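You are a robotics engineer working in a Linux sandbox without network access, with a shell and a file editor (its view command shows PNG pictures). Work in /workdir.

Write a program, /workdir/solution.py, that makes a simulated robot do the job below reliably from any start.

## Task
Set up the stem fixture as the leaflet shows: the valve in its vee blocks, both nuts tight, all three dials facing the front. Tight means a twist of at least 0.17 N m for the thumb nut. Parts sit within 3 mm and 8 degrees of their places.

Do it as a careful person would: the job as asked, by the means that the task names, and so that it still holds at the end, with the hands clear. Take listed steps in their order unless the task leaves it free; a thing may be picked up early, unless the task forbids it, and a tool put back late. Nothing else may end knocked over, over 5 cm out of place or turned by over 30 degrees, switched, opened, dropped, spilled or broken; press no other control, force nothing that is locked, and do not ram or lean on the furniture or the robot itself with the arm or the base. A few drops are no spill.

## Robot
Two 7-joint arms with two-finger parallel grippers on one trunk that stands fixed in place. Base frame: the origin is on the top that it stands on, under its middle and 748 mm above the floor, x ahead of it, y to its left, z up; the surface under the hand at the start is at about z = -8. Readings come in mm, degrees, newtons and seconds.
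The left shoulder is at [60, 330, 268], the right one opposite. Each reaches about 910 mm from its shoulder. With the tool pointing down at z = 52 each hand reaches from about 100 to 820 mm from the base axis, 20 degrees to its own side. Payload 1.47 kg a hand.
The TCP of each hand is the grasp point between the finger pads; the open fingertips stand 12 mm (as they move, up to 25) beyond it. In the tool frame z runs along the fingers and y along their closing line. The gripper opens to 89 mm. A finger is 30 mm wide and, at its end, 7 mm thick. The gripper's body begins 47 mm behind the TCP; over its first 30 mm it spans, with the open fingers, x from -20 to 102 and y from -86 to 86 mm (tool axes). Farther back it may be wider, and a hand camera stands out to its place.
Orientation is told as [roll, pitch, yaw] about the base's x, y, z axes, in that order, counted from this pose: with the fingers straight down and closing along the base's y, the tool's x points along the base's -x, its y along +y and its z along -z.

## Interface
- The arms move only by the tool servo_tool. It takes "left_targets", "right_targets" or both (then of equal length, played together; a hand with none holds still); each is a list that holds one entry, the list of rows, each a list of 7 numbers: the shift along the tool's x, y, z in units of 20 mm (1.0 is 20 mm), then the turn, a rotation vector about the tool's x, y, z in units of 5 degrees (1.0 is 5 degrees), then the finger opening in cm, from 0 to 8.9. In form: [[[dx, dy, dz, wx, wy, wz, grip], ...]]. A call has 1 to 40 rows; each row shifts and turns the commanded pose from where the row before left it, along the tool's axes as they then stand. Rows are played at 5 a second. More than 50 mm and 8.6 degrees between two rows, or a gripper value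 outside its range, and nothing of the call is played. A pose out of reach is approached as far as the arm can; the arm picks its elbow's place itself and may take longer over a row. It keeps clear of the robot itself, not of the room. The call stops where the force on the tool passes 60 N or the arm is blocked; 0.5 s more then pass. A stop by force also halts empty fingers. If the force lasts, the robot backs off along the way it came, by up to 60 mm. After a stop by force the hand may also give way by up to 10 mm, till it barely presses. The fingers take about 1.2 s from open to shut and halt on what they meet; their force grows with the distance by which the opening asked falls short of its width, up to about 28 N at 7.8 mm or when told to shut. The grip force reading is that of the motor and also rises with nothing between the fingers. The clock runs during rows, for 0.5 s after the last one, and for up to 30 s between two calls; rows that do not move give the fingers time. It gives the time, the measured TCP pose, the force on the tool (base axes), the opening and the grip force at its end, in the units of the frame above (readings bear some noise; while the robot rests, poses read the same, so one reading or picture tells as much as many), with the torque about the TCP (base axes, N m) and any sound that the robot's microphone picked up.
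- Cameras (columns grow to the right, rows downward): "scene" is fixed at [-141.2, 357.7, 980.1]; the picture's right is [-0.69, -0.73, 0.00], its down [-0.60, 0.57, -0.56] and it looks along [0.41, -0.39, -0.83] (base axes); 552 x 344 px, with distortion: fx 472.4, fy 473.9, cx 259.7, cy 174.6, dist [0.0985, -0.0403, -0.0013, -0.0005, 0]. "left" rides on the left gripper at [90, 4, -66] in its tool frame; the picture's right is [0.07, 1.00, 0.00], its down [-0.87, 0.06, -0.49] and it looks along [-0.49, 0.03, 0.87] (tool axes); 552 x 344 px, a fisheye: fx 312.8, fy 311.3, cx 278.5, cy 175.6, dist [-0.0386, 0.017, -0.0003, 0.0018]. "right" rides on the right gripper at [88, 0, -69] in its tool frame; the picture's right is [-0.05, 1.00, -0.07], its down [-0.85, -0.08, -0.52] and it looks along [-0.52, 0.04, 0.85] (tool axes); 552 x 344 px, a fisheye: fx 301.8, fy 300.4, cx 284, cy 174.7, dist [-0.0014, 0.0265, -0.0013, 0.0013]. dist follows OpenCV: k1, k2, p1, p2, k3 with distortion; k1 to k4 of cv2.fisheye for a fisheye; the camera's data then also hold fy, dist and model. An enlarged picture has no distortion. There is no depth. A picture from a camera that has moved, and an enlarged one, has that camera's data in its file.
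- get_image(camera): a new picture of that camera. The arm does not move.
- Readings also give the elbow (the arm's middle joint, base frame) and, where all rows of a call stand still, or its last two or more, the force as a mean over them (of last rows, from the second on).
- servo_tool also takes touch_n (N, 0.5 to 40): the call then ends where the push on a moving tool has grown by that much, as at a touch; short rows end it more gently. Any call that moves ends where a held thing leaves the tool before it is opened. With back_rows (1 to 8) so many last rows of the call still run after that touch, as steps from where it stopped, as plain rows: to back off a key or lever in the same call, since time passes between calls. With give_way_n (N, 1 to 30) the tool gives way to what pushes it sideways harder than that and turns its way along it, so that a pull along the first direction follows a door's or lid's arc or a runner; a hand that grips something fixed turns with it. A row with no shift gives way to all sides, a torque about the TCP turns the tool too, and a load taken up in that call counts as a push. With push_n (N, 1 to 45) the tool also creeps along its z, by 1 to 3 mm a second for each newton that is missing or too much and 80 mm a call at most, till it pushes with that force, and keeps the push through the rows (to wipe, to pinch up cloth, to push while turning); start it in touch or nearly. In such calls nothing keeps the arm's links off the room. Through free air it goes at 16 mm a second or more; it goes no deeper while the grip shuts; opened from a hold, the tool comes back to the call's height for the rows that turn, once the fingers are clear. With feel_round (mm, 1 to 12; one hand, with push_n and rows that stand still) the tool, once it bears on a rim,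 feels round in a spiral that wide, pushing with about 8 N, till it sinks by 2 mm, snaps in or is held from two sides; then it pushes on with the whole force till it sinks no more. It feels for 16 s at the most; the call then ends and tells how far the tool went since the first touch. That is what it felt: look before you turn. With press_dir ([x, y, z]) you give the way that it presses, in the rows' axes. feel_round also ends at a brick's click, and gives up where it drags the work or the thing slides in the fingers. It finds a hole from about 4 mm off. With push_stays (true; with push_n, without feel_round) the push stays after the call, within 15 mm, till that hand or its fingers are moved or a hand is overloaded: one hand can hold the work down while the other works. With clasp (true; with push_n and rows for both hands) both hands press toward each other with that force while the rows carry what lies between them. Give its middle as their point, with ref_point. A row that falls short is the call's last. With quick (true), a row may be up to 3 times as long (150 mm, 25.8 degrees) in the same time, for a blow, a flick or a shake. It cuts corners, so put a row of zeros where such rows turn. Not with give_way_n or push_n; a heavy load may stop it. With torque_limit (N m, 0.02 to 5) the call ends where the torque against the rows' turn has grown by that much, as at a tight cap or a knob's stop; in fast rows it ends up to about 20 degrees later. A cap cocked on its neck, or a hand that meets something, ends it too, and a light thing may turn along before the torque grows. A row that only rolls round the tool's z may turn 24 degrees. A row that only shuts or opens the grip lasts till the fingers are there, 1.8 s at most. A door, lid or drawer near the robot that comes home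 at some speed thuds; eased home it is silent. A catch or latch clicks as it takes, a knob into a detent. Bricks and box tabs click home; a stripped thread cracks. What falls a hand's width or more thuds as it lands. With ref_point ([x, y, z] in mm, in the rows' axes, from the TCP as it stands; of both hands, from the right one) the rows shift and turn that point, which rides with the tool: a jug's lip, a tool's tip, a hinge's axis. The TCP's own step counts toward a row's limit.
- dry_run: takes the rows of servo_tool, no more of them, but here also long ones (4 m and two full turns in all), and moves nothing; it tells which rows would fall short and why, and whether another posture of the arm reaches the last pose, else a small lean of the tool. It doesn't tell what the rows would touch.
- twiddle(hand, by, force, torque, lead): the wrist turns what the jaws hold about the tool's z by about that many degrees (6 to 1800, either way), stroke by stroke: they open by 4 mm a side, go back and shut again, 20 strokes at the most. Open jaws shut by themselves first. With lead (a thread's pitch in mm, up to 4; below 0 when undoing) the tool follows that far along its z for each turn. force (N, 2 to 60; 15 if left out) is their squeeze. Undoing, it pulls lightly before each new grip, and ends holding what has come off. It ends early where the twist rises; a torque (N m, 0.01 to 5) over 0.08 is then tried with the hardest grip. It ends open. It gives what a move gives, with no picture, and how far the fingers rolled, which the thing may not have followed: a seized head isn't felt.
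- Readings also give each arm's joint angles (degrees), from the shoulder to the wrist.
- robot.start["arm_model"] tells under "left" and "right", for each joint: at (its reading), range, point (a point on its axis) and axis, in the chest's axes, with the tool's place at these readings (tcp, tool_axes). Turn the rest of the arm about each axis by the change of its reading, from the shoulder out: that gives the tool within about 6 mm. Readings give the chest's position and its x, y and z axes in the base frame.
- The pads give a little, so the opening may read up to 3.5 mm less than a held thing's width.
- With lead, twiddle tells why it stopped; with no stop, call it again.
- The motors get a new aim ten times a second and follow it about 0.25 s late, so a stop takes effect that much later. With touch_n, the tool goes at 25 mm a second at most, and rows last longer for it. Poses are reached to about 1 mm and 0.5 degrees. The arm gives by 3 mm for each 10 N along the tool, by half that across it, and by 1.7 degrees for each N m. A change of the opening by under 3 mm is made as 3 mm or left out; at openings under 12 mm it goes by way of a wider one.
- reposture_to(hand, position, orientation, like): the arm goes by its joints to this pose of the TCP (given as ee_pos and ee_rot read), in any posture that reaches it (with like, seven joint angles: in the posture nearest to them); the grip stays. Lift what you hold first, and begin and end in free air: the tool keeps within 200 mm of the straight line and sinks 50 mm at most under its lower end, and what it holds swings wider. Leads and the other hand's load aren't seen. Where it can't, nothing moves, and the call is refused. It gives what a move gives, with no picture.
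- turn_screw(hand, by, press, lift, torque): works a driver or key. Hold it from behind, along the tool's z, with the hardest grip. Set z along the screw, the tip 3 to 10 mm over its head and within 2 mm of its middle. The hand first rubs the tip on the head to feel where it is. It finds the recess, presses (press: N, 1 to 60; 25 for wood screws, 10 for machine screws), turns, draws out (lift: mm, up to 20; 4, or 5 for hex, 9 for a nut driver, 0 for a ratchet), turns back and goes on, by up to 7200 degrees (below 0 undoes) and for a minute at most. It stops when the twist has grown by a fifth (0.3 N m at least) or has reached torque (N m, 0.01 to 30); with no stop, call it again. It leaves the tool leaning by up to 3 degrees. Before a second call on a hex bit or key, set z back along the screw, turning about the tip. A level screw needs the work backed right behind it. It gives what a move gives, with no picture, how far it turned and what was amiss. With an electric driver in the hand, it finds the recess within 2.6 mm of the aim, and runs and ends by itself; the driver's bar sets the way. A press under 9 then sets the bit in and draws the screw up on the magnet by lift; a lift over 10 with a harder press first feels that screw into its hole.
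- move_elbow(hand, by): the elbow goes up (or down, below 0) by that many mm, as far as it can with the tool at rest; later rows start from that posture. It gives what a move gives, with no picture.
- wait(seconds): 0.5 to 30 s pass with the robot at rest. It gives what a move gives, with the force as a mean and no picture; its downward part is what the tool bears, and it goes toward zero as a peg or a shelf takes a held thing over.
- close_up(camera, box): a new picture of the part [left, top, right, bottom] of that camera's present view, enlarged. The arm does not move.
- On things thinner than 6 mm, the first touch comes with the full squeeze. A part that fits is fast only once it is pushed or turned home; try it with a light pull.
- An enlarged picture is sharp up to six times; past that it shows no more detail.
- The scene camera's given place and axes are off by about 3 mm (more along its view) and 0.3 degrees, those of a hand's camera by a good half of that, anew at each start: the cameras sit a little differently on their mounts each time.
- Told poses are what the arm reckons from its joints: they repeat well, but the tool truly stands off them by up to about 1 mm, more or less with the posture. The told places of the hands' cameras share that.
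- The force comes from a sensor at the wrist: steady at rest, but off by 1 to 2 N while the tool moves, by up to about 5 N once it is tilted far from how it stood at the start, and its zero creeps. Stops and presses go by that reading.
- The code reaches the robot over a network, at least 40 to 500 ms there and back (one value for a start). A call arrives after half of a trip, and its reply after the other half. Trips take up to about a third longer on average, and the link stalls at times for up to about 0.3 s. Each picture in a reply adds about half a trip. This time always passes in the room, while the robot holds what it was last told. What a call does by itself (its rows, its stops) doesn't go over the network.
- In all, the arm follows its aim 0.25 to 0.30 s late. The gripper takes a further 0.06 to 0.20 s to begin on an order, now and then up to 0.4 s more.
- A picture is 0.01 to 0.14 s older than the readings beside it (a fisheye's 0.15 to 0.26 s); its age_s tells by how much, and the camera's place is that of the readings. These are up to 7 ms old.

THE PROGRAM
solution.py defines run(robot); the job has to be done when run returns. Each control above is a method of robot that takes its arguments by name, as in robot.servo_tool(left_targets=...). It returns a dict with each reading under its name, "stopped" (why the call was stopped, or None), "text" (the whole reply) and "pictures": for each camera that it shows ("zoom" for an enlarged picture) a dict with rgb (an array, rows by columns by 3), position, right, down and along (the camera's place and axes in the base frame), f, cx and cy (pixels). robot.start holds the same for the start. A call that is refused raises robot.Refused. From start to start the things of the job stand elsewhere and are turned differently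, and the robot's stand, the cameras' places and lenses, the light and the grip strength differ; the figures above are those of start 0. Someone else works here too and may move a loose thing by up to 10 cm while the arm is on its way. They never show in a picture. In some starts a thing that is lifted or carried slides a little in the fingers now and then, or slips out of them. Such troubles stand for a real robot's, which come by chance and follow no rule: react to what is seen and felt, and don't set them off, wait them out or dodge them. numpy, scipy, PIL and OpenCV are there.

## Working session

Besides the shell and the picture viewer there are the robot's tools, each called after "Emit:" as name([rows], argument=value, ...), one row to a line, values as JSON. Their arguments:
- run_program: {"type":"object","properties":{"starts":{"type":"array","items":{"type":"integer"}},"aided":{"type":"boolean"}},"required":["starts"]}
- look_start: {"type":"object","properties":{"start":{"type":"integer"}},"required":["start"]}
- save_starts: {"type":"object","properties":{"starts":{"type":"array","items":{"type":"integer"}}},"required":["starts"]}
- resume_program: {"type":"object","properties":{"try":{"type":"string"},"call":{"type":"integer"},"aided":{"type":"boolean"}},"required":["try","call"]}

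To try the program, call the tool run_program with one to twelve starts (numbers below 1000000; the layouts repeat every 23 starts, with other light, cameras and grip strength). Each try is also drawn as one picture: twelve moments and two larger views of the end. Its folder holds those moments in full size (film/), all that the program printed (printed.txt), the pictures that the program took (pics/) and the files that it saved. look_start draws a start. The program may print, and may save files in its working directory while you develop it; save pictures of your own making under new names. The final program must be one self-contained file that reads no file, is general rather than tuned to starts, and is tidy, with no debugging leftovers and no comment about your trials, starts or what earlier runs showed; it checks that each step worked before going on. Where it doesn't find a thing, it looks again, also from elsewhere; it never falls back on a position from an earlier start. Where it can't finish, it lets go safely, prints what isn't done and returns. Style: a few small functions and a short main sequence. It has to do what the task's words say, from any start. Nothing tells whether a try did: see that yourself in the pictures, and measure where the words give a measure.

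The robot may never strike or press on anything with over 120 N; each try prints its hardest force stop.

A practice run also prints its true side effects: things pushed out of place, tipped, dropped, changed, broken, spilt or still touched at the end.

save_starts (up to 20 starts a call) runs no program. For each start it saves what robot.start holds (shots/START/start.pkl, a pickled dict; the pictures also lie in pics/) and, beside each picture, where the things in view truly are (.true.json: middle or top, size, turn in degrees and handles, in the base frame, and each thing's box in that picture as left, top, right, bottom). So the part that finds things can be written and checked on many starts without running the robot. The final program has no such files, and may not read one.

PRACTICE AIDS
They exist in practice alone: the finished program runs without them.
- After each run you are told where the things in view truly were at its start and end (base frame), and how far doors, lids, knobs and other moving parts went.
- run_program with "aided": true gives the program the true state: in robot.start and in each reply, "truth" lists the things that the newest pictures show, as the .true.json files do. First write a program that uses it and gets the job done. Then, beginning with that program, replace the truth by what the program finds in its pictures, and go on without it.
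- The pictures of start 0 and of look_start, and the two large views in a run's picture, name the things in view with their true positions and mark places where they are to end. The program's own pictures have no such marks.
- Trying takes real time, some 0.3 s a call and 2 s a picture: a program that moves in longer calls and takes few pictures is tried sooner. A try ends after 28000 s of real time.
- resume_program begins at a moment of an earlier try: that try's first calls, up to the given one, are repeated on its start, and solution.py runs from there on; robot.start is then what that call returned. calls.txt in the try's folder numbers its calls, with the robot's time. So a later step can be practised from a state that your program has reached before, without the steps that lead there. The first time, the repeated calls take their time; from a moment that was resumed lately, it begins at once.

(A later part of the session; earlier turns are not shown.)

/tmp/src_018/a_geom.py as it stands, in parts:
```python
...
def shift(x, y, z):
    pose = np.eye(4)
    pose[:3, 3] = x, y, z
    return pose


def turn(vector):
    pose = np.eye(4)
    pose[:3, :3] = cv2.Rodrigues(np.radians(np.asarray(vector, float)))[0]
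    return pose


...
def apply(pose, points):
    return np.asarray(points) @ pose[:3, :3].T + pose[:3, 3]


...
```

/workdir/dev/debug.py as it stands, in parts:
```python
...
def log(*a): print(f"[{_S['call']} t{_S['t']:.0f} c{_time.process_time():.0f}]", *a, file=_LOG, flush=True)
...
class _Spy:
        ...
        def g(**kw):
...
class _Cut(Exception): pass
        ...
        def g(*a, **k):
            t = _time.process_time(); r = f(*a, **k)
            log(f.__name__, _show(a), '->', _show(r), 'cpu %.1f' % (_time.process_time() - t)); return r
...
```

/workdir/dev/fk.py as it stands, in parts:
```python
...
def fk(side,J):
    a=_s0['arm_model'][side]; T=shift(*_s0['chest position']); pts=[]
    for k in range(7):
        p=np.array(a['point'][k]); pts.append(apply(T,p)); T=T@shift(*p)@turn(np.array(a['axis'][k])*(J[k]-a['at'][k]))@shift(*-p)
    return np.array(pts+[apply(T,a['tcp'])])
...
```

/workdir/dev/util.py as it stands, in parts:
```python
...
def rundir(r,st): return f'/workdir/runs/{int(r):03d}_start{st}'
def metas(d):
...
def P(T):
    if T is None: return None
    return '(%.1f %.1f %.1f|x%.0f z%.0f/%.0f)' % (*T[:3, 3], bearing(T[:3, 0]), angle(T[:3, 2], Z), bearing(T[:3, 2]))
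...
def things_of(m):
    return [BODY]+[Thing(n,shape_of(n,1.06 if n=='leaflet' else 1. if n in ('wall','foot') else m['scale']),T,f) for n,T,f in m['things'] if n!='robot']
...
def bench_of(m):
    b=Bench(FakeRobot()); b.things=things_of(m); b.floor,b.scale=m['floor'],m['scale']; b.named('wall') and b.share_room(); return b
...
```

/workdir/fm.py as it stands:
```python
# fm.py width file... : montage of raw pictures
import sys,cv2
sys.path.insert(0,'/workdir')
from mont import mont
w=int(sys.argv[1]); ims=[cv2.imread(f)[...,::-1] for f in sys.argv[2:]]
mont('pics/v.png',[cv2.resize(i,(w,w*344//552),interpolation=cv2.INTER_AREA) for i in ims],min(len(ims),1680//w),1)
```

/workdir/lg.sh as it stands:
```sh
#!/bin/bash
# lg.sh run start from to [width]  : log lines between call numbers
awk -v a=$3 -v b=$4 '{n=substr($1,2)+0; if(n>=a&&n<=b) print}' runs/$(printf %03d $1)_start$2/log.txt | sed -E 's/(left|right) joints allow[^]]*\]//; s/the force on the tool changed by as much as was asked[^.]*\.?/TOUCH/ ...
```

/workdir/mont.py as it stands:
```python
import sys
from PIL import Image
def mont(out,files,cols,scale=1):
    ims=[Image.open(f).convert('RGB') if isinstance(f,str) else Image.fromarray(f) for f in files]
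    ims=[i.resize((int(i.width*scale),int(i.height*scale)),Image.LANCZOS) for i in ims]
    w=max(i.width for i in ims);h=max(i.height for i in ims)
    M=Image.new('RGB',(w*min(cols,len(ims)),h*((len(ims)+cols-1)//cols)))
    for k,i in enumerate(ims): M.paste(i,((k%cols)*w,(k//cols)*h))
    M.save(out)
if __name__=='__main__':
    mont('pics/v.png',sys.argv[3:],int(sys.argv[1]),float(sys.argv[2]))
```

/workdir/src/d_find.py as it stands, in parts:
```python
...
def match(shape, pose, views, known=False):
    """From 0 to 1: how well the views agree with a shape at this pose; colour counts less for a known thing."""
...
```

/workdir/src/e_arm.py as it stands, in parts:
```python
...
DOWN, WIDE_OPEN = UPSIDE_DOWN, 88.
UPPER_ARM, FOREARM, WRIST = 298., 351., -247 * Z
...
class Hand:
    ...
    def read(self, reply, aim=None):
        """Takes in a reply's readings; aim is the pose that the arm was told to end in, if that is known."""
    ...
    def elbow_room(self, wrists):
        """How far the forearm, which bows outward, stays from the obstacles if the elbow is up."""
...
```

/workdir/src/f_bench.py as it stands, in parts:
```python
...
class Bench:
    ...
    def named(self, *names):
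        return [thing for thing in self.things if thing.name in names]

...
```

View /workdir/pics/v.png

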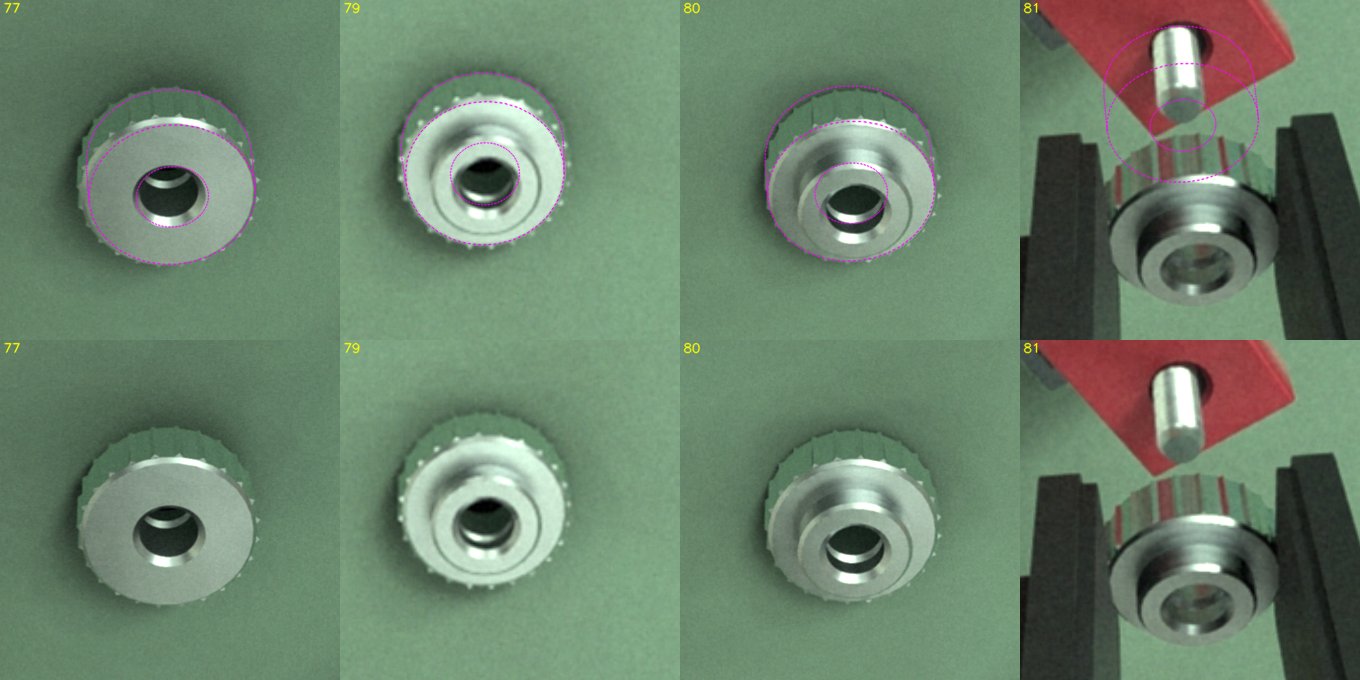

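```bash
cd /workdir && sed -n 95,199p src/a_geom.py; ls runs/021_start34 runs/021_start34/film; python3 - <<'E'
exec(open('/workdir/dev/util.py').read())
for st in (34,11):
    ms=metas(rundir(21,st)); m=ms[70]
    for t in things_of(m):
        if t.name in('wall','leaflet','plate','tray'): print(st,t.name,P(t.pose))
E
grep -c leant runs/021_start*/log.txt
```

```text
    corners = hull.points[hull.simplices]
    areas = norm(np.cross(corners[:, 1] - corners[:, 0], corners[:, 2] - corners[:, 0]), axis=1) / 2
    random = np.random.default_rng(0)
    faces = random.choice(len(areas), int(5 * hull.area / pitch ** 2) + 1, p=areas / areas.sum())
    points = np.einsum('nk,nkd->nd', random.dirichlet([1, 1, 1], len(faces)), corners[faces])
    kept = np.unique(np.round(points / pitch), axis=0, return_index=True)[1]
    return np.c_[points, hull.equations[faces, :3]][kept]


def edge_samples(a, b, normals, pitch):
    """Rows of (point, tangent, the normals of both faces) along the edge from a to b."""
    count = int(np.ceil(norm(b - a) / pitch))
    return [[a + (b - a) * (k + .5) / count, (b - a) / count, *normals] for k in range(count)]


def hull_edges(hull, pitch):
    samples = []
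    for face, others in enumerate(hull.neighbors):
        for corner, other in enumerate(others):
            normals = hull.equations[[face, other], :3]
            if face < other and normals[0] @ normals[1] < .9999:
                samples += edge_samples(*hull.points[np.delete(hull.simplices[face], corner)], normals, pitch)
    return np.array(samples)


def loop_edges(loop, pitch):
    normal = unit(np.cross(loop[1] - loop[0], loop[2] - loop[1]))
    sides = zip(loop, np.roll(loop, -1, 0))
    return np.array([row for a, b in sides for row in edge_samples(a, b, [normal, normal], pitch)])


class Shape:
    """Convex solids, each of one tone, with marks (rims of holes, labels) as loops on their faces."""

    def __init__(self, solids, marks=(), scale=1.):
        self.tones = [tone for tone, _ in solids]
        self.solids = [corners * scale for _, corners in solids]
        self.corners = np.vstack(self.solids)
        self.middle = (self.corners.min(0) + self.corners.max(0)) / 2
        self.radius = norm(self.corners - self.middle, axis=1).max()
        self.hulls = [ConvexHull(corners) for corners in self.solids]
        self.planes = [np.unique(hull.equations.round(5), axis=0) for hull in self.hulls]
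        self.marks = [loop * scale for loop in marks]

    def outside(self, points, but=None):
        """How far points lie outside the solids (a lower bound)."""
        gaps = [(points @ p[:, :3].T + p[:, 3]).max(1) for k, p in enumerate(self.planes) if k != but]
        return np.min(gaps, 0) if gaps else np.ones(len(points))

    @cached_property
    def edges(self):
        rows = [hull_edges(hull, self.radius / 18) for hull in self.hulls]
        rows = np.vstack([r[self.outside(r[:, 0], but=k) > .05] for k, r in enumerate(rows)])
        creased = angle(rows[:, 2], rows[:, 3]) > 35
        rows = np.vstack([rows] + [loop_edges(loop, self.radius / 18) for loop in self.marks])
        return *rows.transpose(1, 0, 2).copy(), np.r_[creased, np.ones(len(rows) - len(creased), bool)]

    @cached_property
    def patches(self):
        """A few rows of (point, normal, number of the solid) on the outer surface."""
        pitch = np.sqrt(sum(hull.area for hull in self.hulls) / 160)
        rows = [surface_samples(hull, pitch) for hull in self.hulls]
        return np.vstack([np.insert(r, 6, k, 1)[self.outside(r[:, :3], but=k) > .05] for k, r in enumerate(rows)])

    @cached_property
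    def skin(self):
        """Points all over the surface, closer together on the small solids."""
        pitches = [np.clip(np.sqrt(hull.area) / 16, 3, 9) for hull in self.hulls]
        return np.vstack([self.corners] + [surface_samples(h, p)[:, :3] for h, p in zip(self.hulls, pitches)])

    def hides(self, points, eye):
        hidden = np.zeros(len(points), bool)
        for planes in self.planes:
            near = points @ planes[:, :3].T + planes[:, 3] + .2
            far = planes[:, :3] @ eye + planes[:, 3] + .2
            cut = near / (near - far + 1e-9)
            hidden |= np.where(near > far, cut, 0).max(1, initial=0) < np.where(near > far, 1, cut).min(1, initial=1)
        return hidden

    def outline(self, eye):
        """Points and tangents of the edges that an eye sees."""
        points, tangents, left, right, creased = self.edges
        front = [np.einsum('nd,nd->n', eye - points, normals) > 0 for normals in (left, right)]
        drawn = np.flatnonzero((front[0] != front[1]) | (creased & front[0]))
        drawn = drawn[~self.hides(points[drawn], eye)]
        return points[drawn], tangents[drawn]


@dataclass(eq=False)
class Thing:
    name: str
    shape: Shape
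    pose: np.ndarray
    fixed: bool = False

    @property
    def middle(self):
        return apply(self.pose, self.shape.middle)


def hidden(thing, points, eye):
    back = inv(thing.pose)
    return thing.shape.hides(apply(back, points), apply(back, eye))


runs/021_start34:
calls.txt
ck194.pkl
ck217.pkl
ck250.pkl
ck273.pkl
ck295.pkl
ck327.pkl
ck349.pkl
ck371.pkl
ck416.pkl
film
film.png
log.txt
pics
printed.txt
solution.py
views.pkl

runs/021_start34/film:
00_0s.png
01_47s.png
02_84s.png
03_137s.png
04_223s.png
05_350s.png
06_487s.png
07_674s.png
08_831s.png
09_1028s.png
10_1203s.png
11_1490s.png
34 plate (578.0 -36.7 -3.0|x-4 z0/-50)
34 leaflet (592.5 196.1 -7.8|x-5 z0/-50)
34 wall (592.5 196.1 -7.8|x-5 z0/-50)
34 tray (884.9 -2.0 -2.9|x-0 z0/30)
11 plate (578.3 -36.5 -3.3|x-4 z0/-14)
11 leaflet (592.8 200.1 -11.7|x-5 z0/-14)
11 wall (592.8 200.1 -11.7|x-5 z0/-14)
11 tray (886.0 -2.2 -3.3|x-0 z0/15)
runs/021_start11/log.txt:5
runs/021_start23/log.txt:0
runs/021_start24/log.txt:1
runs/021_start27/log.txt:0
runs/021_start28/log.txt:0
runs/021_start30/log.txt:0
runs/021_start34/log.txt:11
runs/021_start35/log.txt:0
runs/021_start37/log.txt:0
runs/021_start43/log.txt:0
```

```bash
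cd /workdir && python3 fm.py 690 runs/021_start34/film/0{0_0,5_350,6_487,8_831}s.png; grep -h leant runs/021_start{11,24,34}/log.txt | sed -E 's/ +/ /g; s/\[ /[/g; s/ t[0-9]+ c[0-9]+//; s/F \[[^]]*\]//' | cut -c1-200; cat runs/021_start34/printed.txt | tail -5; grep -n "^38[01]\b" runs/021_start34/calls.txt | cut -c1-400
```

```text
[869] . l 6 [880.8 129.7 117. ] [-2 39 166]  w 88.1 J [5 68 19 48 -30 29 15] the left forearm leant on something, up to 43 N hardest press of base, trunk or arm so far: 36 N stopped in row 6 (left han
[892] . l 6 [897.7 125.8 105.5] [-1 41 164]  w 88.1 J [11 75 8 37 -9 28 1] the left forearm leant on something, up to 52 N hardest press of base, trunk or arm so far: 52 N
[893] . l move_elbow {'by': 300} [897.3 125. 104.4] [-1 41 164]  w 88.1 J [11 75 8 37 -9 28 1] left hand out of reach, approached as far as the arm can: row 1 the left forearm leant on something, up t
[894] . l 1 [896.7 124.3 102.3] [0 41 164]  w 0.0 J [11 75 7 38 -9 27 2] the left forearm leant on something, up to 52 N hardest press of base, trunk or arm so far: 52 N
[895] . l 19 {'touch_n': 4} [903.1 125.8 116.3] [-1 42 164]  w 0.0 J [11 75 7 35 -9 27 1] the left forearm leant on something, up to 62 N hardest press of base, trunk or arm so far: 61 N stopped in ro
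[743] . r 12 {'touch_n': 4} [412.4 249.2 47.6] [12 46 -110]  w 46.3 J [77 46 -24 112 -18 -24 22] the right wrist leant on something, up to 68 N hardest press of base, trunk or arm so far: 67 N stopped
[381] . l 5 [292.6 219.6 400.8] [0 0 119]  w 87.9 J [43 -41 -10 122 -7 98 -26] the left forearm leant on something, up to 14 N stopped in row 5 (left hand): the arm was blocked; the commanded pose is 
[387] . l 5 [293.9 209.5 383.4] [0 0 125]  w 87.9 J [41 -40 -8 125 -6 95 -20] the left forearm leant on something, up to 26 N stopped in row 5 (left hand): the arm was blocked; the commanded pose is n
[394] . l 5 [289.9 161.3 158.9] [0 0 156]  w 87.9 J [34 -33 2 158 1 54 11] the left forearm leant on something, up to 24 N
[616] . l move_elbow {'by': 300} [26.6 180.8 461.8] [-12 -2 143]  w 87.6 J [39 -55 24 110 11 127 21] left hand out of reach, approached as far as the arm can: row 1 the left forearm leant on something
[617] . l 5 [23.1 181.7 457.3] [-12 -2 144]  w 87.6 J [38 -56 25 111 11 127 22] the left forearm leant on something, up to 41 N hardest press of base, trunk or arm so far: 40 N stopped in row 2 (left 
[618] . l move_elbow {'by': 300} [23.6 181.4 457.3] [-13 -1 144]  w 87.6 J [35 -58 25 110 12 128 19] left hand out of reach, approached as far as the arm can: row 1 the left forearm leant on something
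[788] . l move_elbow {'by': 300} [28.3 178.1 461.7] [-12 -1 143]  w 87.6 J [37 -56 25 110 11 127 20] left hand out of reach, approached as far as the arm can: row 1 the left forearm leant on something
[789] . l 5 [12.6 185.4 448.7] [-13 0 146]  w 87.6 J [36 -60 26 112 12 128 22] the left forearm leant on something, up to 65 N hardest press of base, trunk or arm so far: 52 N stopped in row 2 (left h
[790] . l move_elbow {'by': 300} [12.9 184.8 448.9] [-14 0 146]  w 87.6 J [32 -61 27 112 13 128 20] left hand out of reach, approached as far as the arm can: row 1 the left forearm leant on something,
[794] . l 5 [217.3 128.7 388.5] [6 3 143]  w 87.6 J [46 -45 0 128 6 93 10] the left forearm leant on something, up to 52 N hardest press of base, trunk or arm so far: 52 N stopped in row 5 (left hand)
[796] . l 5 [315.7 84.5 377.3] [2 7 146]  w 87.6 J [43 -29 0 122 1 80 9] the left forearm leant on something, up to 10 N hardest press of base, trunk or arm so far: 52 N
CUT too many mishaps
cpu 157 wall 1364 pics 154 MB 301
380:380 675.0 s move_elbow
381:381 677.1 s servo_tool
```

View /workdir/pics/v.png

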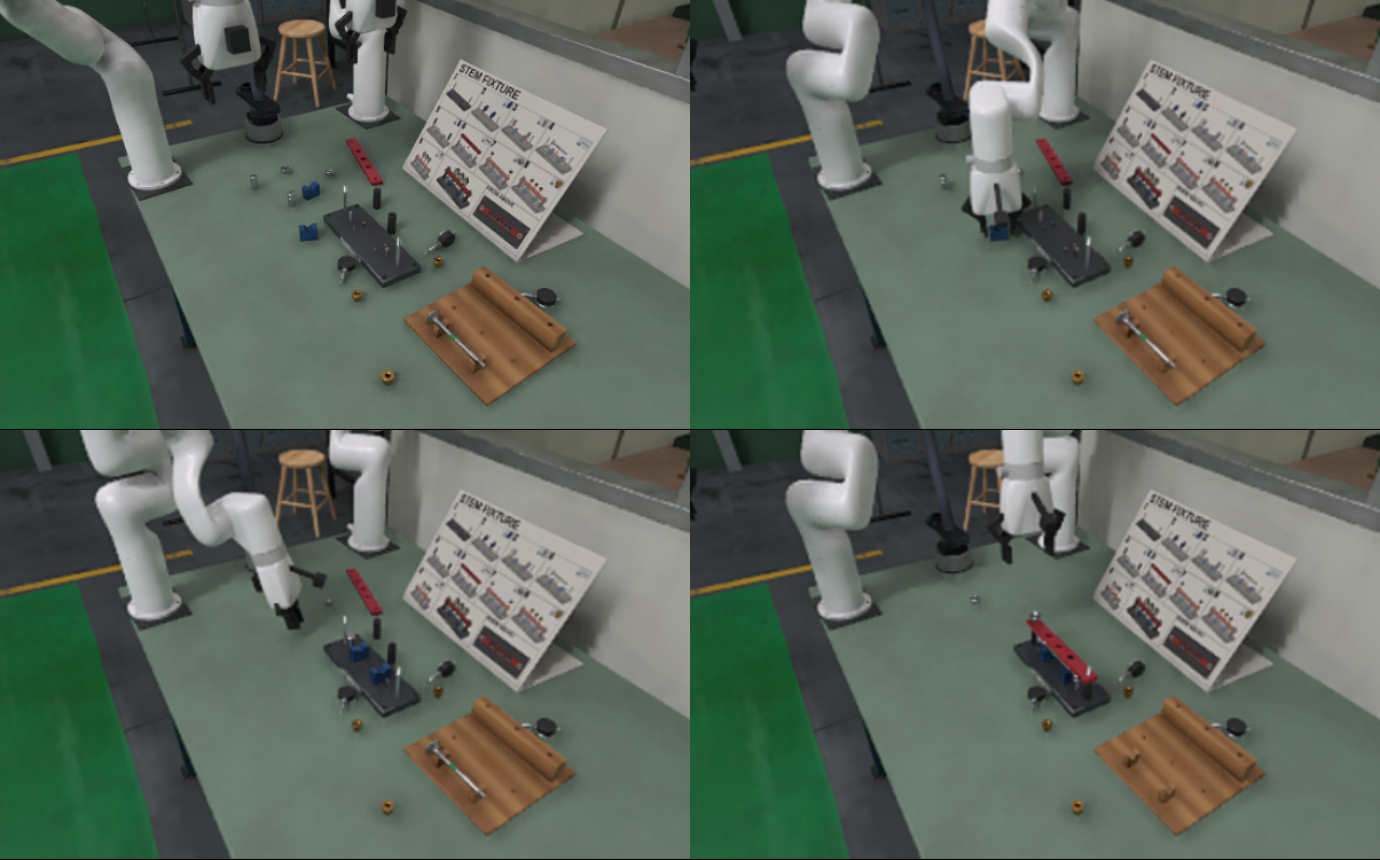

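```bash
cd /workdir && cat dev/fk.py; cat dev/debug.py | head -120; cat dev/x_trace.py; cat build.py
```

```text
_s0=pickle.load(open('/workdir/shots/0/start.pkl','rb'))
def fk(side,J):
    a=_s0['arm_model'][side]; T=shift(*_s0['chest position']); pts=[]
    for k in range(7):
        p=np.array(a['point'][k]); pts.append(apply(T,p)); T=T@shift(*p)@turn(np.array(a['axis'][k])*(J[k]-a['at'][k]))@shift(*-p)
    return np.array(pts+[apply(T,a['tcp'])])
def scene_view(st):
    s=pickle.load(open(f'/workdir/shots/{st}/start.pkl','rb'))['pictures']['scene']
    K=np.array([[s['f'],0,s['cx']],[0,s['fy'],s['cy']],[0,0,1]]); return raw_view(dict(s,rgb=cv2.undistort(s['rgb'],K,np.array(s['dist']))))


# ================= DEBUG HARNESS (not part of the final program)
import pickle as _pk, time as _time, traceback as _tb, os as _os, resource as _rs
np.set_printoptions(precision=1, suppress=True, linewidth=220)
_LOG = open('log.txt', 'w'); _VIEWS = open('views.pkl', 'wb'); _S = dict(n=0, call=0, t=0, truth={}, bench=None, last=None)
def log(*a): print(f"[{_S['call']} t{_S['t']:.0f} c{_time.process_time():.0f}]", *a, file=_LOG, flush=True)
def P(T):
    if T is None: return None
    return '(%.1f %.1f %.1f|x%.0f z%.0f/%.0f)' % (*T[:3, 3], bearing(T[:3, 0]), angle(T[:3, 2], Z), bearing(T[:3, 2]))
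class _Spy:
    def __init__(s, r): s._r = r; s.start = r.start; s.Refused = r.Refused
    def __getattr__(s, k):
        f = getattr(s._r, k)
        def g(**kw):
            _S['call'] += 1
            if _S['t'] - s.start['t'] > _LIM['time'] or _os.path.exists('/workdir/STOP'): raise _Cut('time')
            try: r = f(**kw)
            except s.Refused as e:
                log('  REFUSED', k, e); raise
            _S['t'] = r.get('t', _S['t']); _S['last'] = r
            if k in ('servo_tool', 'twiddle', 'reposture_to', 'move_elbow'):
                side = kw.get('hand') or ('left' if 'left_targets' in kw else 'right')
                o = {a: np.round(b, 2).tolist() for a, b in kw.items() if 'targets' not in a and a != 'hand'}
                n = len(kw[side + '_targets'][0]) if k == 'servo_tool' else k
                extra = [l for l in r['text'].split('\n') if l.strip() and not l.startswith(('t:', 'left_', 'right_', 'chest', 'truth', 'left joints', 'right joints', 'stops so far'))]
                log('  .', side[0], n, o or '', np.array(r[side + '_ee_pos']), np.round(r[side + '_ee_rot']).astype(int), 'F', np.array(r[side + '_wrist_force']),
                    'w', r[side + '_grip_width'], 'J', np.round(r[side + '_joint angles']).astype(int), ' '.join(extra)[:420])
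            if k == 'dry_run' and 'every row is in reach' not in r['text']: log('  dry', r['text'][:330].replace('\n', ' '))
            return r
        return g
_pic = Hand.picture
def _picture(self, point, radius):
    v = _pic(self, point, radius); b = _S['bench']; v.n = _S['n']
    _pk.dump(dict(n=v.n, call=_S['call'], side=self.side, pose=v.pose, focal=v.focal, centre=v.centre, colour=self.table_colour, mask=cv2.imencode('.png', np.uint8(v.image[..., 3]))[1],
                  tool=self.pose, width=self.width, mount=self.mount, mount_error=self.mount_error, point=point, radius=radius, truth=_S['last'].get('truth'), floor=b.floor, scale=b.scale,
                  caller='/'.join(f.name for f in _tb.extract_stack()[-5:-1]), things=[(t.name, t.pose, t.fixed) for t in b.things]), _VIEWS); _VIEWS.flush()
    log('  pic', v.n, self.side, np.array(point), round(radius), 'f', round(v.focal)); _S['n'] += 1
    return v
Hand.picture = _picture
_init = Bench.__init__
def _binit(self, robot): _S['bench'] = self; _init(self, robot)
Bench.__init__ = _binit
_minit = Mishap.__init__
_LIM = dict(mishaps=9, time=3000)
class _Cut(Exception): pass
def _mi(self, *a):
    log('MISHAP', *a); _minit(self, *a); _LIM['mishaps'] -= 1
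    if _LIM['mishaps'] < 0: raise _Cut('too many mishaps')
Mishap.__init__ = _mi
def _show(x):
    if isinstance(x, np.ndarray): return P(x) if x.shape == (4, 4) else str(x) if x.size < 9 else f'<{x.shape}>'
    if isinstance(x, Thing): return x.name + P(x.pose)
    if isinstance(x, Hand): return x.side
    if isinstance(x, View): return f"v{getattr(x, 'n', '')}"
    if isinstance(x, (Bench, Shape, Relief)): return ''
    if isinstance(x, (list, tuple)): return '[' + ' '.join(_show(y) for y in x[:6]) + ']'
    if isinstance(x, (float, np.floating)): return '%.2f' % x
    if hasattr(x, '__dataclass_fields__'): return _show(list(vars(x).values()))
    return str(x)[:60]
def trace(*names):
    def wrap(f):
        def g(*a, **k):
            t = _time.process_time(); r = f(*a, **k)
            log(f.__name__, _show(a), '->', _show(r), 'cpu %.1f' % (_time.process_time() - t)); return r
        return g
    for n in names:
        if n in globals(): globals()[n] = wrap(globals()[n])
#EXTRA
_fit, _survey = fit, survey
def fit(bench, name, x, z):
    k = [s[:2] for s in _STEPS].index((name, x))
    _pk.dump(dict(k=k, start=_S['start'], floor=bench.floor, scale=bench.scale, things=[(t.name, t.pose, t.fixed, t.shape.radius / shape_of(t.name, 1.).radius) for t in bench.things[3:]],
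                  hands=[{a: getattr(h, a) for a in ('mount', 'mount_error', 'table_colour', 'snags', 'opening')} for h in bench.hands]), open(f"ck{_S['call']}.pkl", 'wb'))
    log('STEP', k, name, x); _fit(bench, name, x, z)
_STEPS = list(STEPS)
def survey(bench):
    ck = _S.get('ck')
    if not ck: return _survey(bench)
    bench.floor, bench.scale = ck['floor'], ck['scale']
    bench.things += [Thing(n, shape_of(n, round(s, 3)), T, f) for n, T, f, s in ck['things']]
    for h, d in zip(bench.hands, ck['hands']): vars(h).update({k: v for k, v in d.items() if k != 'parked'})
    bench.share_room()
_run = run
def run(robot):
    t = _time.time(); robot = _Spy(robot)
    if robot.start['t'] > 5:
        ck = _S['ck'] = _pk.load(open(open('/workdir/resume.txt').read().strip(), 'rb')); del STEPS[:ck['k']]
        robot.start = {**robot.start, **ck['start']}
    _S['start'] = {k: robot.start[k] for k in ('arm_model', 'chest position')}
    _S['start']['pictures'] = {k: dict(v, rgb=np.zeros((344, 552, 0))) for k, v in robot.start['pictures'].items()}
    try: _run(robot)
    except _Cut as e: print('CUT', e)
    except Exception:
        log(_tb.format_exc()); print(_tb.format_exc()[-700:])
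trace('plan_shove','face_front','plan_move','confirm','track','in_hand','work_home','touch_plate','measure_plate','note_small','paper_edge','free_spot','check_seat')
_fs=find_small
def find_small(name, shape, point, view, handy):
    r=_fs(name, shape, point, view, handy)
    if r[0]>.3: log('    small',name,handy,_show(r))
    return r
_df=drift_of
def drift_of(bench, base, view):
    r=_df(bench, base, view); log('drift',(r@base.pose-base.pose)[:3,3],'%.2f'%rotation_vector(r)[2]); return r
_rf=refine
def refine(*a,**k):
    r=_rf(*a,**k); c=[f.name for f in _tb.extract_stack()[-4:-1]]
    if 'in_hand' in c or 'check_seat' in c: log('    refine','in_hand' if 'in_hand' in c else 'seat','%.2f'%r[0],'shift',(r[1]-a[1])[:3,3],'turn',rotation_vector(r[1]@inv(a[1])))
    return r
_pl=Hand.play
def _play(self, poses, **o):
    r=_pl(self, poses, **o)
    if r and not o and len(poses)>1: log('    err',(self.pose-poses[-1])[:3,3])
    return r
Hand.play=_play
import glob,sys
src=''.join(open(f).read() for f in sorted(glob.glob('/workdir/src/*.py'))).rstrip()+'\n'
if len(sys.argv)>1:
    src+=open('/workdir/dev/debug.py').read().replace('#EXTRA',''.join(open(f).read() for f in sys.argv[1:] if f!='-'))
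open('/workdir/solution.py','w').write(src); compile(src,'solution.py','exec'); print(src.count('\n'),'lines')
```

```bash
cd /workdir && cat > t1.py <<'E'
exec(open('/workdir/dev/util.py').read()); exec(open('/workdir/dev/fk.py').read())
import re
for run,st in ((21,34),(21,11)):
    ms=metas(rundir(run,st)); b=bench_of(ms[70]); h=b.hands[0]; wall=b.named('wall')[0]
    rows=[]
    for l in open(rundir(run,st)+'/log.txt'):
        m=re.match(r'\[(\d+) .*?\]\s+\. l \S+ (?:\{.*?\})?\s*\[(.*?)\] \[(.*?)\] F .* J \[(.*?)\](.*)',l)
        if not m: continue
        pos,rot,J=(np.array(m[k].split(),float) for k in (2,3,4))
        T=shift(*pos)@turn(Rotation.from_euler('xyz',rot,degrees=True).as_rotvec(degrees=True))@DOWN
        p=fk('left',J); g=255-apply(inv(wall.pose),p)[:,1]
        h.obstacles=[wall]; r=h.elbow_room(apply(T,WRIST)[None])[0]
        h.obstacles=b.named('leaflet'); r2=h.elbow_room(apply(T,WRIST)[None])[0]
        rows.append((int(m[1]),'leant' in m[5],round(r),round(r2),pos.round(),J[:4],p[3].round(),g[3:7].round()))
    seen=set()
    for r in sorted(rows,key=lambda r:(not r[1],r[7][0]))[:60]:
        key=tuple(r[5]//3)
        if key not in seen: print(*r)
        seen.add(key)
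    print()
E
python3 t1.py
```

```text
794 True 8 274 [217. 129. 388.] [ 46. -45.   0. 128.] [-58. 452. 512.] [ 57. 274. 274. 336.]
381 True 56 255 [293. 220. 401.] [ 43. -41. -10. 122.] [-46. 441. 523.] [ 67. 220. 220. 257.]
616 True 17 226 [ 27. 181. 462.] [ 39. -55.  24. 110.] [-118.  447.  475.] [ 68. 307. 307. 350.]
617 True 16 224 [ 23. 182. 457.] [ 38. -56.  25. 111.] [-124.  446.  471.] [ 70. 311. 311. 351.]
789 True 24 210 [ 13. 185. 449.] [ 36. -60.  26. 112.] [-140.  447.  455.] [ 70. 305. 305. 345.]
788 True 18 225 [ 28. 178. 462.] [ 37. -56.  25. 110.] [-126.  442.  471.] [ 73. 311. 311. 351.]
387 True 52 253 [294. 210. 383.] [ 41. -40.  -8. 125.] [-47. 433. 526.] [ 75. 234. 234. 269.]
618 True 20 221 [ 24. 181. 457.] [ 35. -58.  25. 110.] [-136.  440.  464.] [ 76. 306. 306. 346.]
790 True 26 210 [ 13. 185. 449.] [ 32. -61.  27. 112.] [-151.  433.  451.] [ 84. 314. 314. 351.]
796 True 58 218 [316.  84. 377.] [ 43. -29.   0. 122.] [-10. 395. 550.] [109. 322. 322. 377.]
394 True 54 178 [290. 161. 159.] [ 34. -33.   2. 158.] [-37. 393. 542.] [114. 278. 278. 316.]
793 False -12 254 [ 99. 129. 422.] [ 48. -47.  14. 120.] [-69. 455. 505.] [ 56. 318. 318. 374.]
379 False 79 264 [289. 247. 525.] [ 49. -32. -14.  93.] [ -4. 423. 544.] [ 82. 197. 197. 232.]
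787 False 18 226 [ 26. 180. 461.] [ 34. -57.  25. 110.] [-135.  434.  468.] [ 82. 311. 311. 350.]
393 False 43 226 [293. 189. 299.] [ 37. -41.  -4. 140.] [-60. 425. 524.] [ 85. 253. 253. 290.]
63 False 95 232 [344. 234. 545.] [ 70. -23. -30.  80.] [ 60. 407. 556.] [ 92. 209. 209. 247.]
502 False 103 155 [322. 229. 328.] [ 28. -40. -15. 135.] [-65. 412. 525.] [ 98. 160. 160. 202.]
792 False -12 254 [100. 129. 422.] [ 30. -51.  21. 119.] [-120.  412.  491.] [103. 328. 328. 375.]
620 False 28 247 [117. 159. 526.] [ 40. -36.  14.  93.] [-48. 404. 535.] [104. 308. 308. 351.]
500 False 80 197 [328. 178. 328.] [ 30. -35.  -9. 133.] [-45. 400. 538.] [108. 211. 211. 258.]
8 False 97 217 [380. 210. 420.] [ 32. -29. -16. 114.] [-15. 394. 549.] [111. 173. 173. 216.]
148 False 101 222 [400. 244. 545.] [ 52. -20. -27.  81.] [ 44. 389. 559.] [111. 177. 177. 209.]
5 False 89 199 [382. 174. 394.] [ 40. -25. -16. 114.] [ 10. 391. 555.] [112. 223. 223. 265.]
7 False 97 217 [380. 210. 420.] [ 32. -29. -15. 114.] [-16. 393. 549.] [112. 180. 180. 223.]
130 False 100 227 [376. 249. 561.] [ 52. -20. -26.  77.] [ 44. 388. 560.] [112. 174. 174. 204.]
224 False 95 233 [327. 243. 562.] [ 53. -21. -21.  77.] [ 40. 389. 559.] [112. 200. 200. 230.]
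575 False 95 150 [260. 236. 324.] [ 20. -47. -12. 140.] [-105.  401.  505.] [112. 144. 144. 189.]
786 False 49 245 [175. 172. 554.] [ 43. -29.   6.  85.] [-14. 392. 550.] [114. 288. 288. 330.]
150 False 98 242 [283. 270. 608.] [ 56. -20. -21.  64.] [ 45. 385. 560.] [115. 181. 181. 211.]
61 False 101 228 [417. 178. 440.] [ 64. -17. -32.  96.] [ 66. 381. 561.] [117. 254. 254. 288.]
183 False 96 230 [348. 235. 541.] [ 51. -20. -21.  81.] [ 41. 384. 560.] [117. 209. 209. 237.]
64 False 95 232 [345. 234. 544.] [ 50. -20. -20.  80.] [ 39. 383. 560.] [118. 209. 209. 237.]
3 False 87 209 [382. 135. 360.] [ 48. -21. -16. 116.] [ 32. 383. 560.] [119. 278. 278. 322.]
573 False 102 152 [316. 219. 323.] [ 21. -39. -10. 136.] [-71. 390. 528.] [120. 166. 166. 208.]
623 False 97 244 [282. 270. 608.] [ 49. -20. -18.  64.] [ 37. 381. 560.] [120. 177. 177. 205.]

869 True 152 112 [881. 130. 117.] [ 5. 68. 19. 48.] [348. 288. 332.] [189. 255. 255. 290.]
894 True 148 97 [897. 124. 102.] [11. 75.  7. 38.] [350. 267. 293.] [209. 264. 264. 287.]
895 True 149 97 [903. 126. 116.] [11. 75.  7. 35.] [350. 267. 293.] [209. 262. 262. 285.]
1531 False 102 138 [255.  26.  98.] [116. -37. -67. 165.] [174. 452. 514.] [ 40. 316. 316. 356.]
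61 False 98 234 [356. 227. 527.] [ 62. -22. -27.  84.] [ 50. 400. 557.] [103. 216. 216. 251.]
695 False 64 224 [306. 152. 399.] [ 48. -29.  -5. 115.] [ -1. 405. 550.] [103. 310. 310. 345.]
608 False 100 243 [368. 214. 529.] [ 69. -21. -30.  83.] [ 62. 398. 558.] [104. 234. 234. 267.]
328 False 57 252 [293. 217. 383.] [ 28. -41.  -1. 126.] [-74. 402. 524.] [111. 237. 237. 265.]
693 False 82 233 [300. 222. 529.] [ 46. -26. -10.  89.] [ 10. 395. 554.] [111. 241. 241. 271.]
1532 False 103 138 [256.  27.  98.] [ 90. -19. -42. 163.] [ 95. 388. 558.] [111. 321. 321. 353.]
326 False 82 264 [289. 247. 524.] [ 34. -31.  -7.  94.] [-24. 395. 546.] [115. 208. 208. 235.]
5 False 92 201 [381. 176. 397.] [ 37. -25. -13. 114.] [  5. 386. 555.] [121. 232. 232. 274.]
3 False 90 215 [379. 142. 367.] [ 44. -22. -13. 115.] [ 24. 382. 559.] [123. 276. 276. 319.]
7 False 101 222 [381. 210. 420.] [ 29. -28. -14. 114.] [-15. 386. 551.] [123. 180. 180. 221.]
1529 False 87 205 [249.  18. 127.] [ 69. -19. -16. 158.] [ 57. 380. 562.] [123. 346. 346. 416.]
1530 False 86 206 [248.  18. 127.] [ 68. -19. -15. 158.] [ 55. 379. 562.] [123. 346. 346. 416.]
1567 False 117 258 [456. 137. 428.] [ 89. -15. -48.  95.] [ 98. 372. 560.] [126. 311. 311. 346.]
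1571 False 101 243 [282. 271. 608.] [ 47. -20. -16.  64.] [ 35. 378. 561.] [126. 185. 185. 213.]
696 False 85 241 [293.  75. 267.] [ 52. -22.   1. 131.] [ 22. 377. 559.] [128. 387. 387. 428.]
329 False 46 207 [294. 184. 243.] [ 24. -40.   7. 149.] [-78. 384. 526.] [129. 271. 271. 300.]
1 False 93 228 [375. 113. 338.] [ 50. -19. -13. 118.] [ 39. 373. 562.] [130. 318. 318. 360.]
610 False 101 243 [282. 271. 608.] [ 44. -19. -16.  64.] [ 36. 373. 562.] [131. 184. 184. 209.]
1518 False 98 224 [218.  19. 138.] [ 62. -20.   8. 156.] [ 30. 372. 561.] [133. 393. 393. 467.]
1569 False 100 246 [374. 212. 528.] [ 47. -18. -15.  83.] [ 41. 370. 562.] [133. 249. 249. 274.]
63 False 101 243 [282. 271. 608.] [ 41. -19. -14.  64.] [ 33. 370. 562.] [134. 186. 186. 211.]
504 False 90 225 [386. 196. 478.] [ 32. -24.  -6. 100.] [  2. 372. 557.] [134. 243. 243. 274.]
569 False 101 224 [348. 249. 540.] [ 33. -21. -13.  83.] [ 19. 371. 560.] [135. 190. 190. 217.]
59 False 107 233 [426. 170. 426.] [ 58. -14. -28.  97.] [ 67. 365. 564.] [136. 270. 270. 301.]
172 False 98 237 [326. 243. 561.] [ 34. -20. -10.  77.] [ 22. 366. 561.] [139. 207. 207. 231.]
62 False 98 234 [357. 227. 527.] [ 35. -19. -11.  84.] [ 28. 365. 562.] [140. 221. 221. 245.]
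134 False 99 238 [347. 231. 544.] [ 37. -18. -12.  80.] [ 33. 364. 563.] [140. 221. 221. 245.]
505 False 99 241 [314. 252. 586.] [ 34. -20.  -9.  72.] [ 22. 365. 561.] [140. 204. 204. 229.]
507 False 101 243 [282. 271. 608.] [ 34. -19. -10.  65.] [ 27. 363. 562.] [141. 191. 191. 211.]
```

```bash
cd /workdir && ./lg.sh 21 11 772 1125 210 | grep -vE 'refine| err | pic |track|move_elbow|\. [lr] [0-9]+ \[[^T@]*$|  small|free_spot|dry' | head -70
```

```text
[772] check_seat [dial(536.0 -33.7 105.9|x-4 z0/-14) 2] -> None cpu 2.0
[772] face_front [dial(536.0 -33.7 105.9|x-4 z0/-14) (536.0 -33.7 105.9|x-4 z0/-14)] -> True cpu 2.0
[772] STEP 15 dial 43.0
[772] plan_move [dial(892.5 158.9 6.7|x147 z86/57) <(24, 4, 4)> <(24,)>] -> [inf None None 0.00 None None]
[772] plan_move [dial(892.5 158.9 6.7|x147 z86/57) <(24, 4, 4)> <(24,)>] -> [inf None None 0.00 None None]
[772] plan_move [dial(892.5 158.9 6.7|x147 z86/57) <(48, 4, 4)> [0.00 0.00 0.00 0.00 0.00 0.00]] -> [inf None None 0.00 None None] cpu 1.7
[791] small dial True [0.62 (895.2 158.5 -1.2|x154 z90/64)]
[791] small dial False [0.60 (894.6 158.4 -0.1|x154 z91/64)]
[791] small dial True [0.62 (893.8 159.7 1.8|x155 z84/65)]
[791] small dial False [0.49 (893.8 159.5 1.1|x150 z91/60)]
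[791] confirm [dial(893.3 159.1 3.5|x154 z84/65) [v108 v109]] -> None cpu 2.8
[791] plan_move [dial(893.3 159.1 3.5|x154 z84/65) <(24, 4, 4)> <(24,)>] -> [inf None None 0.00 None None]
[801] small dial True [0.62 (894.9 158.8 -1.0|x154 z90/64)]
[801] small dial False [0.60 (894.2 158.5 0.3|x153 z92/63)]
[801] small dial True [0.61 (893.6 159.4 2.3|x154 z85/65)]
[801] small dial False [0.58 (893.8 159.4 1.0|x154 z91/64)]
[801] confirm [dial(893.6 159.2 2.7|x154 z88/64) [v110 v111]] -> None cpu 2.8
[801] plan_move [dial(893.6 159.2 2.7|x154 z88/64) <(48, 4, 4)> [0.00 0.00 0.00 0.00 0.00 0.00]] -> [inf None None 0.00 None None] cpu 1.7
[801] plan_shove [dial(893.6 159.2 2.7|x154 z88/64)] -> [18.23 dial(893.6 159.2 2.7|x154 z88/64) left 0 (895.6 124.7 28.3|x-15 z140/-15) (830.7 127.1 28.3|x-15 z140/-15)]
[803] plan_shove [dial(893.6 159.2 2.7|x154 z88/64)] -> [20.19 dial(893.6 159.2 2.7|x154 z88/64) left 0 (925.6 152.6 27.8|x15 z130/15) (845.7 155.5 27.8|x15 z130/15)]
[805] plan_shove [dial(893.6 159.2 2.7|x154 z88/64)] -> [22.58 dial(893.6 159.2 2.7|x154 z88/64) left 0 (895.6 124.7 28.3|x-15 z140/-15) (830.7 127.1 28.3|x-15 z140/-15)]
[807] plan_shove [dial(893.6 159.2 2.7|x154 z88/64)] -> [24.18 dial(893.6 159.2 2.7|x154 z88/64) left 0 (925.6 152.6 27.8|x15 z130/15) (845.7 155.5 27.8|x15 z130/15)]
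[809] plan_shove [dial(893.6 159.2 2.7|x154 z88/64)] -> [26.93 dial(893.6 159.2 2.7|x154 z88/64) left 0 (895.6 124.7 28.3|x-15 z140/-15) (830.7 127.1 28.3|x-15 z140/-15)]
[811] plan_shove [dial(893.6 159.2 2.7|x154 z88/64)] -> [28.17 dial(893.6 159.2 2.7|x154 z88/64) left 0 (925.6 152.6 27.8|x15 z130/15) (845.7 155.5 27.8|x15 z130/15)]
[813] plan_shove [dial(893.6 159.2 2.7|x154 z88/64)] -> [31.27 dial(893.6 159.2 2.7|x154 z88/64) left 0 (895.6 124.7 28.3|x-15 z140/-15) (830.7 127.1 28.3|x-15 z140/-15)]
[815] plan_shove [dial(893.6 159.2 2.7|x154 z88/64)] -> [32.17 dial(893.6 159.2 2.7|x154 z88/64) left 0 (925.6 152.6 27.8|x15 z130/15) (845.7 155.5 27.8|x15 z130/15)]
[817] plan_shove [dial(893.6 159.2 2.7|x154 z88/64)] -> [35.62 dial(893.6 159.2 2.7|x154 z88/64) left 0 (895.6 124.7 28.3|x-15 z140/-15) (830.7 127.1 28.3|x-15 z140/-15)]
[819] plan_shove [dial(893.6 159.2 2.7|x154 z88/64)] -> [36.16 dial(893.6 159.2 2.7|x154 z88/64) left 0 (925.6 152.6 27.8|x15 z130/15) (845.7 155.5 27.8|x15 z130/15)]
[821] plan_shove [dial(893.6 159.2 2.7|x154 z88/64)] -> [39.64 dial(893.6 159.2 2.7|x154 z88/64) left 0 (925.6 152.6 27.8|x15 z130/15) (845.7 155.5 27.8|x15 z130/15)]
[823] plan_shove [dial(893.6 159.2 2.7|x154 z88/64)] -> [40.43 dial(893.6 159.2 2.7|x154 z88/64) left 0 (895.6 124.7 28.3|x-15 z140/-15) (830.7 127.1 28.3|x-15 z140/-15)]
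[825] MISHAP the dial cannot be gripped
[834] note_small [v113 [843.1 -37.3 14.7] 0.50] -> 0.02 cpu 1.8
[835] small dial True [0.61 (895.0 158.2 -2.6|x155 z87/65)]
[835] note_small [v114 [880.8 143.4 14.7] 0.50] -> 0.77
[836] note_small [v115 [926.4 -38.9 14.7] 0.50] -> 0 cpu 1.5
[837] note_small [v116 [796.5 87. 14.7] 0.50] -> 0 cpu 1.6
[838] note_small [v117 [910.5 -50.8 14.7] 0.50] -> 0 cpu 1.6
[839] note_small [v118 [968.2 83.5 14.7] 0.50] -> 0 cpu 1.5
[839] plan_move [dial(892.7 159.4 6.4|x155 z87/65) <(24, 4, 4)> <(24,)>] -> [inf None None 0.00 None None]
[839] plan_move [dial(892.7 159.4 6.4|x155 z87/65) <(24, 4, 4)> <(24,)>] -> [inf None None 0.00 None None]
[839] plan_move [dial(892.7 159.4 6.4|x155 z87/65) <(48, 4, 4)> [0.00 0.00 0.00 0.00 0.00 0.00]] -> [inf None None 0.00 None None] cpu 1.6
[851] small dial True [0.62 (895.3 158.7 -1.1|x154 z90/64)]
[851] small dial False [0.59 (894.4 158.5 0.5|x153 z92/63)]
[851] small dial True [0.60 (893.6 159.3 2.4|x154 z85/65)]
[851] small dial False [0.50 (893.9 159.3 1.1|x151 z91/61)]
[851] confirm [dial(893.3 158.6 4.1|x153 z92/63) [v119 v120]] -> None cpu 2.7
[851] plan_move [dial(893.3 158.6 4.1|x153 z92/63) <(24, 4, 4)> <(24,)>] -> [inf None None 0.00 None None]
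[861] small dial True [0.62 (895.0 158.7 -0.6|x154 z90/64)]
[861] small dial False [0.60 (894.3 158.5 0.7|x153 z92/63)]
[861] small dial True [0.62 (893.5 159.8 2.0|x154 z84/65)]
[861] small dial False [0.49 (893.7 159.7 1.2|x151 z90/60)]
[861] confirm [dial(892.8 159.2 3.9|x154 z91/64) [v121 v122]] -> None cpu 2.6
[861] plan_move [dial(892.8 159.2 3.9|x154 z91/64) <(48, 4, 4)> [0.00 0.00 0.00 0.00 0.00 0.00]] -> [inf None None 0.00 None None] cpu 1.6
[861] plan_shove [dial(892.8 159.2 3.9|x154 z91/64)] -> [37.08 dial(892.8 159.2 3.9|x154 z91/64) left 0 (924.8 152.6 27.8|x15 z130/15) (844.8 155.5 27.8|x15 z130/15)]
[863] plan_shove [dial(892.8 159.2 3.9|x154 z91/64)] -> [38.50 dial(892.8 159.2 3.9|x154 z91/64) left 0 (894.6 124.7 28.3|x-15 z140/-15) (829.7 127.1 28.3|x-15 z140/-15)]
[869] . l 6 [880.8 129.7 117. ] [-2 39 166] F [-0.9 -0.4 -1.2] w 88.1 the left forearm leant on something, up to 43 N hardest press of base, trunk or arm so far: 36 N @6 the arm was blocked (forearm on somethin
[869] MISHAP @6 the arm was blocked (forearm on something outside); the commanded pose is now the measured one
[869] plan_move [dial(892.8 159.2 3.9|x154 z91/64) <(24, 4, 4)> <(24,)>] -> [inf None None 0.00 None None]
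[869] plan_move [dial(892.8 159.2 3.9|x154 z91/64) <(24, 4, 4)> <(24,)>] -> [inf None None 0.00 None None]
[869] plan_move [dial(892.8 159.2 3.9|x154 z91/64) <(48, 4, 4)> [0.00 0.00 0.00 0.00 0.00 0.00]] -> [inf None None 0.00 None None] cpu 1.6
[879] small dial True [0.61 (895.2 158.7 -0.7|x154 z90/64)]
[879] small dial False [0.59 (894.6 158.5 0.5|x153 z91/63)]
[879] small dial True [0.62 (893.5 159.4 2.6|x154 z84/65)]
[879] small dial False [0.50 (893.7 159.3 1.5|x150 z90/60)]
[879] confirm [dial(892.6 158.6 4.7|x154 z92/64) [v123 v124]] -> None cpu 3.1
[879] plan_move [dial(892.6 158.6 4.7|x154 z92/64) <(24, 4, 4)> <(24,)>] -> [inf None None 0.00 None None]
[887] small dial True [0.62 (895.2 158.8 -1.1|x154 z90/64)]
[887] small dial False [0.60 (894.3 158.6 0.3|x153 z92/63)]
[887] small dial True [0.62 (893.6 159.3 2.3|x154 z85/65)]
[887] small dial False [0.49 (893.8 159.3 1.1|x150 z91/60)]
```

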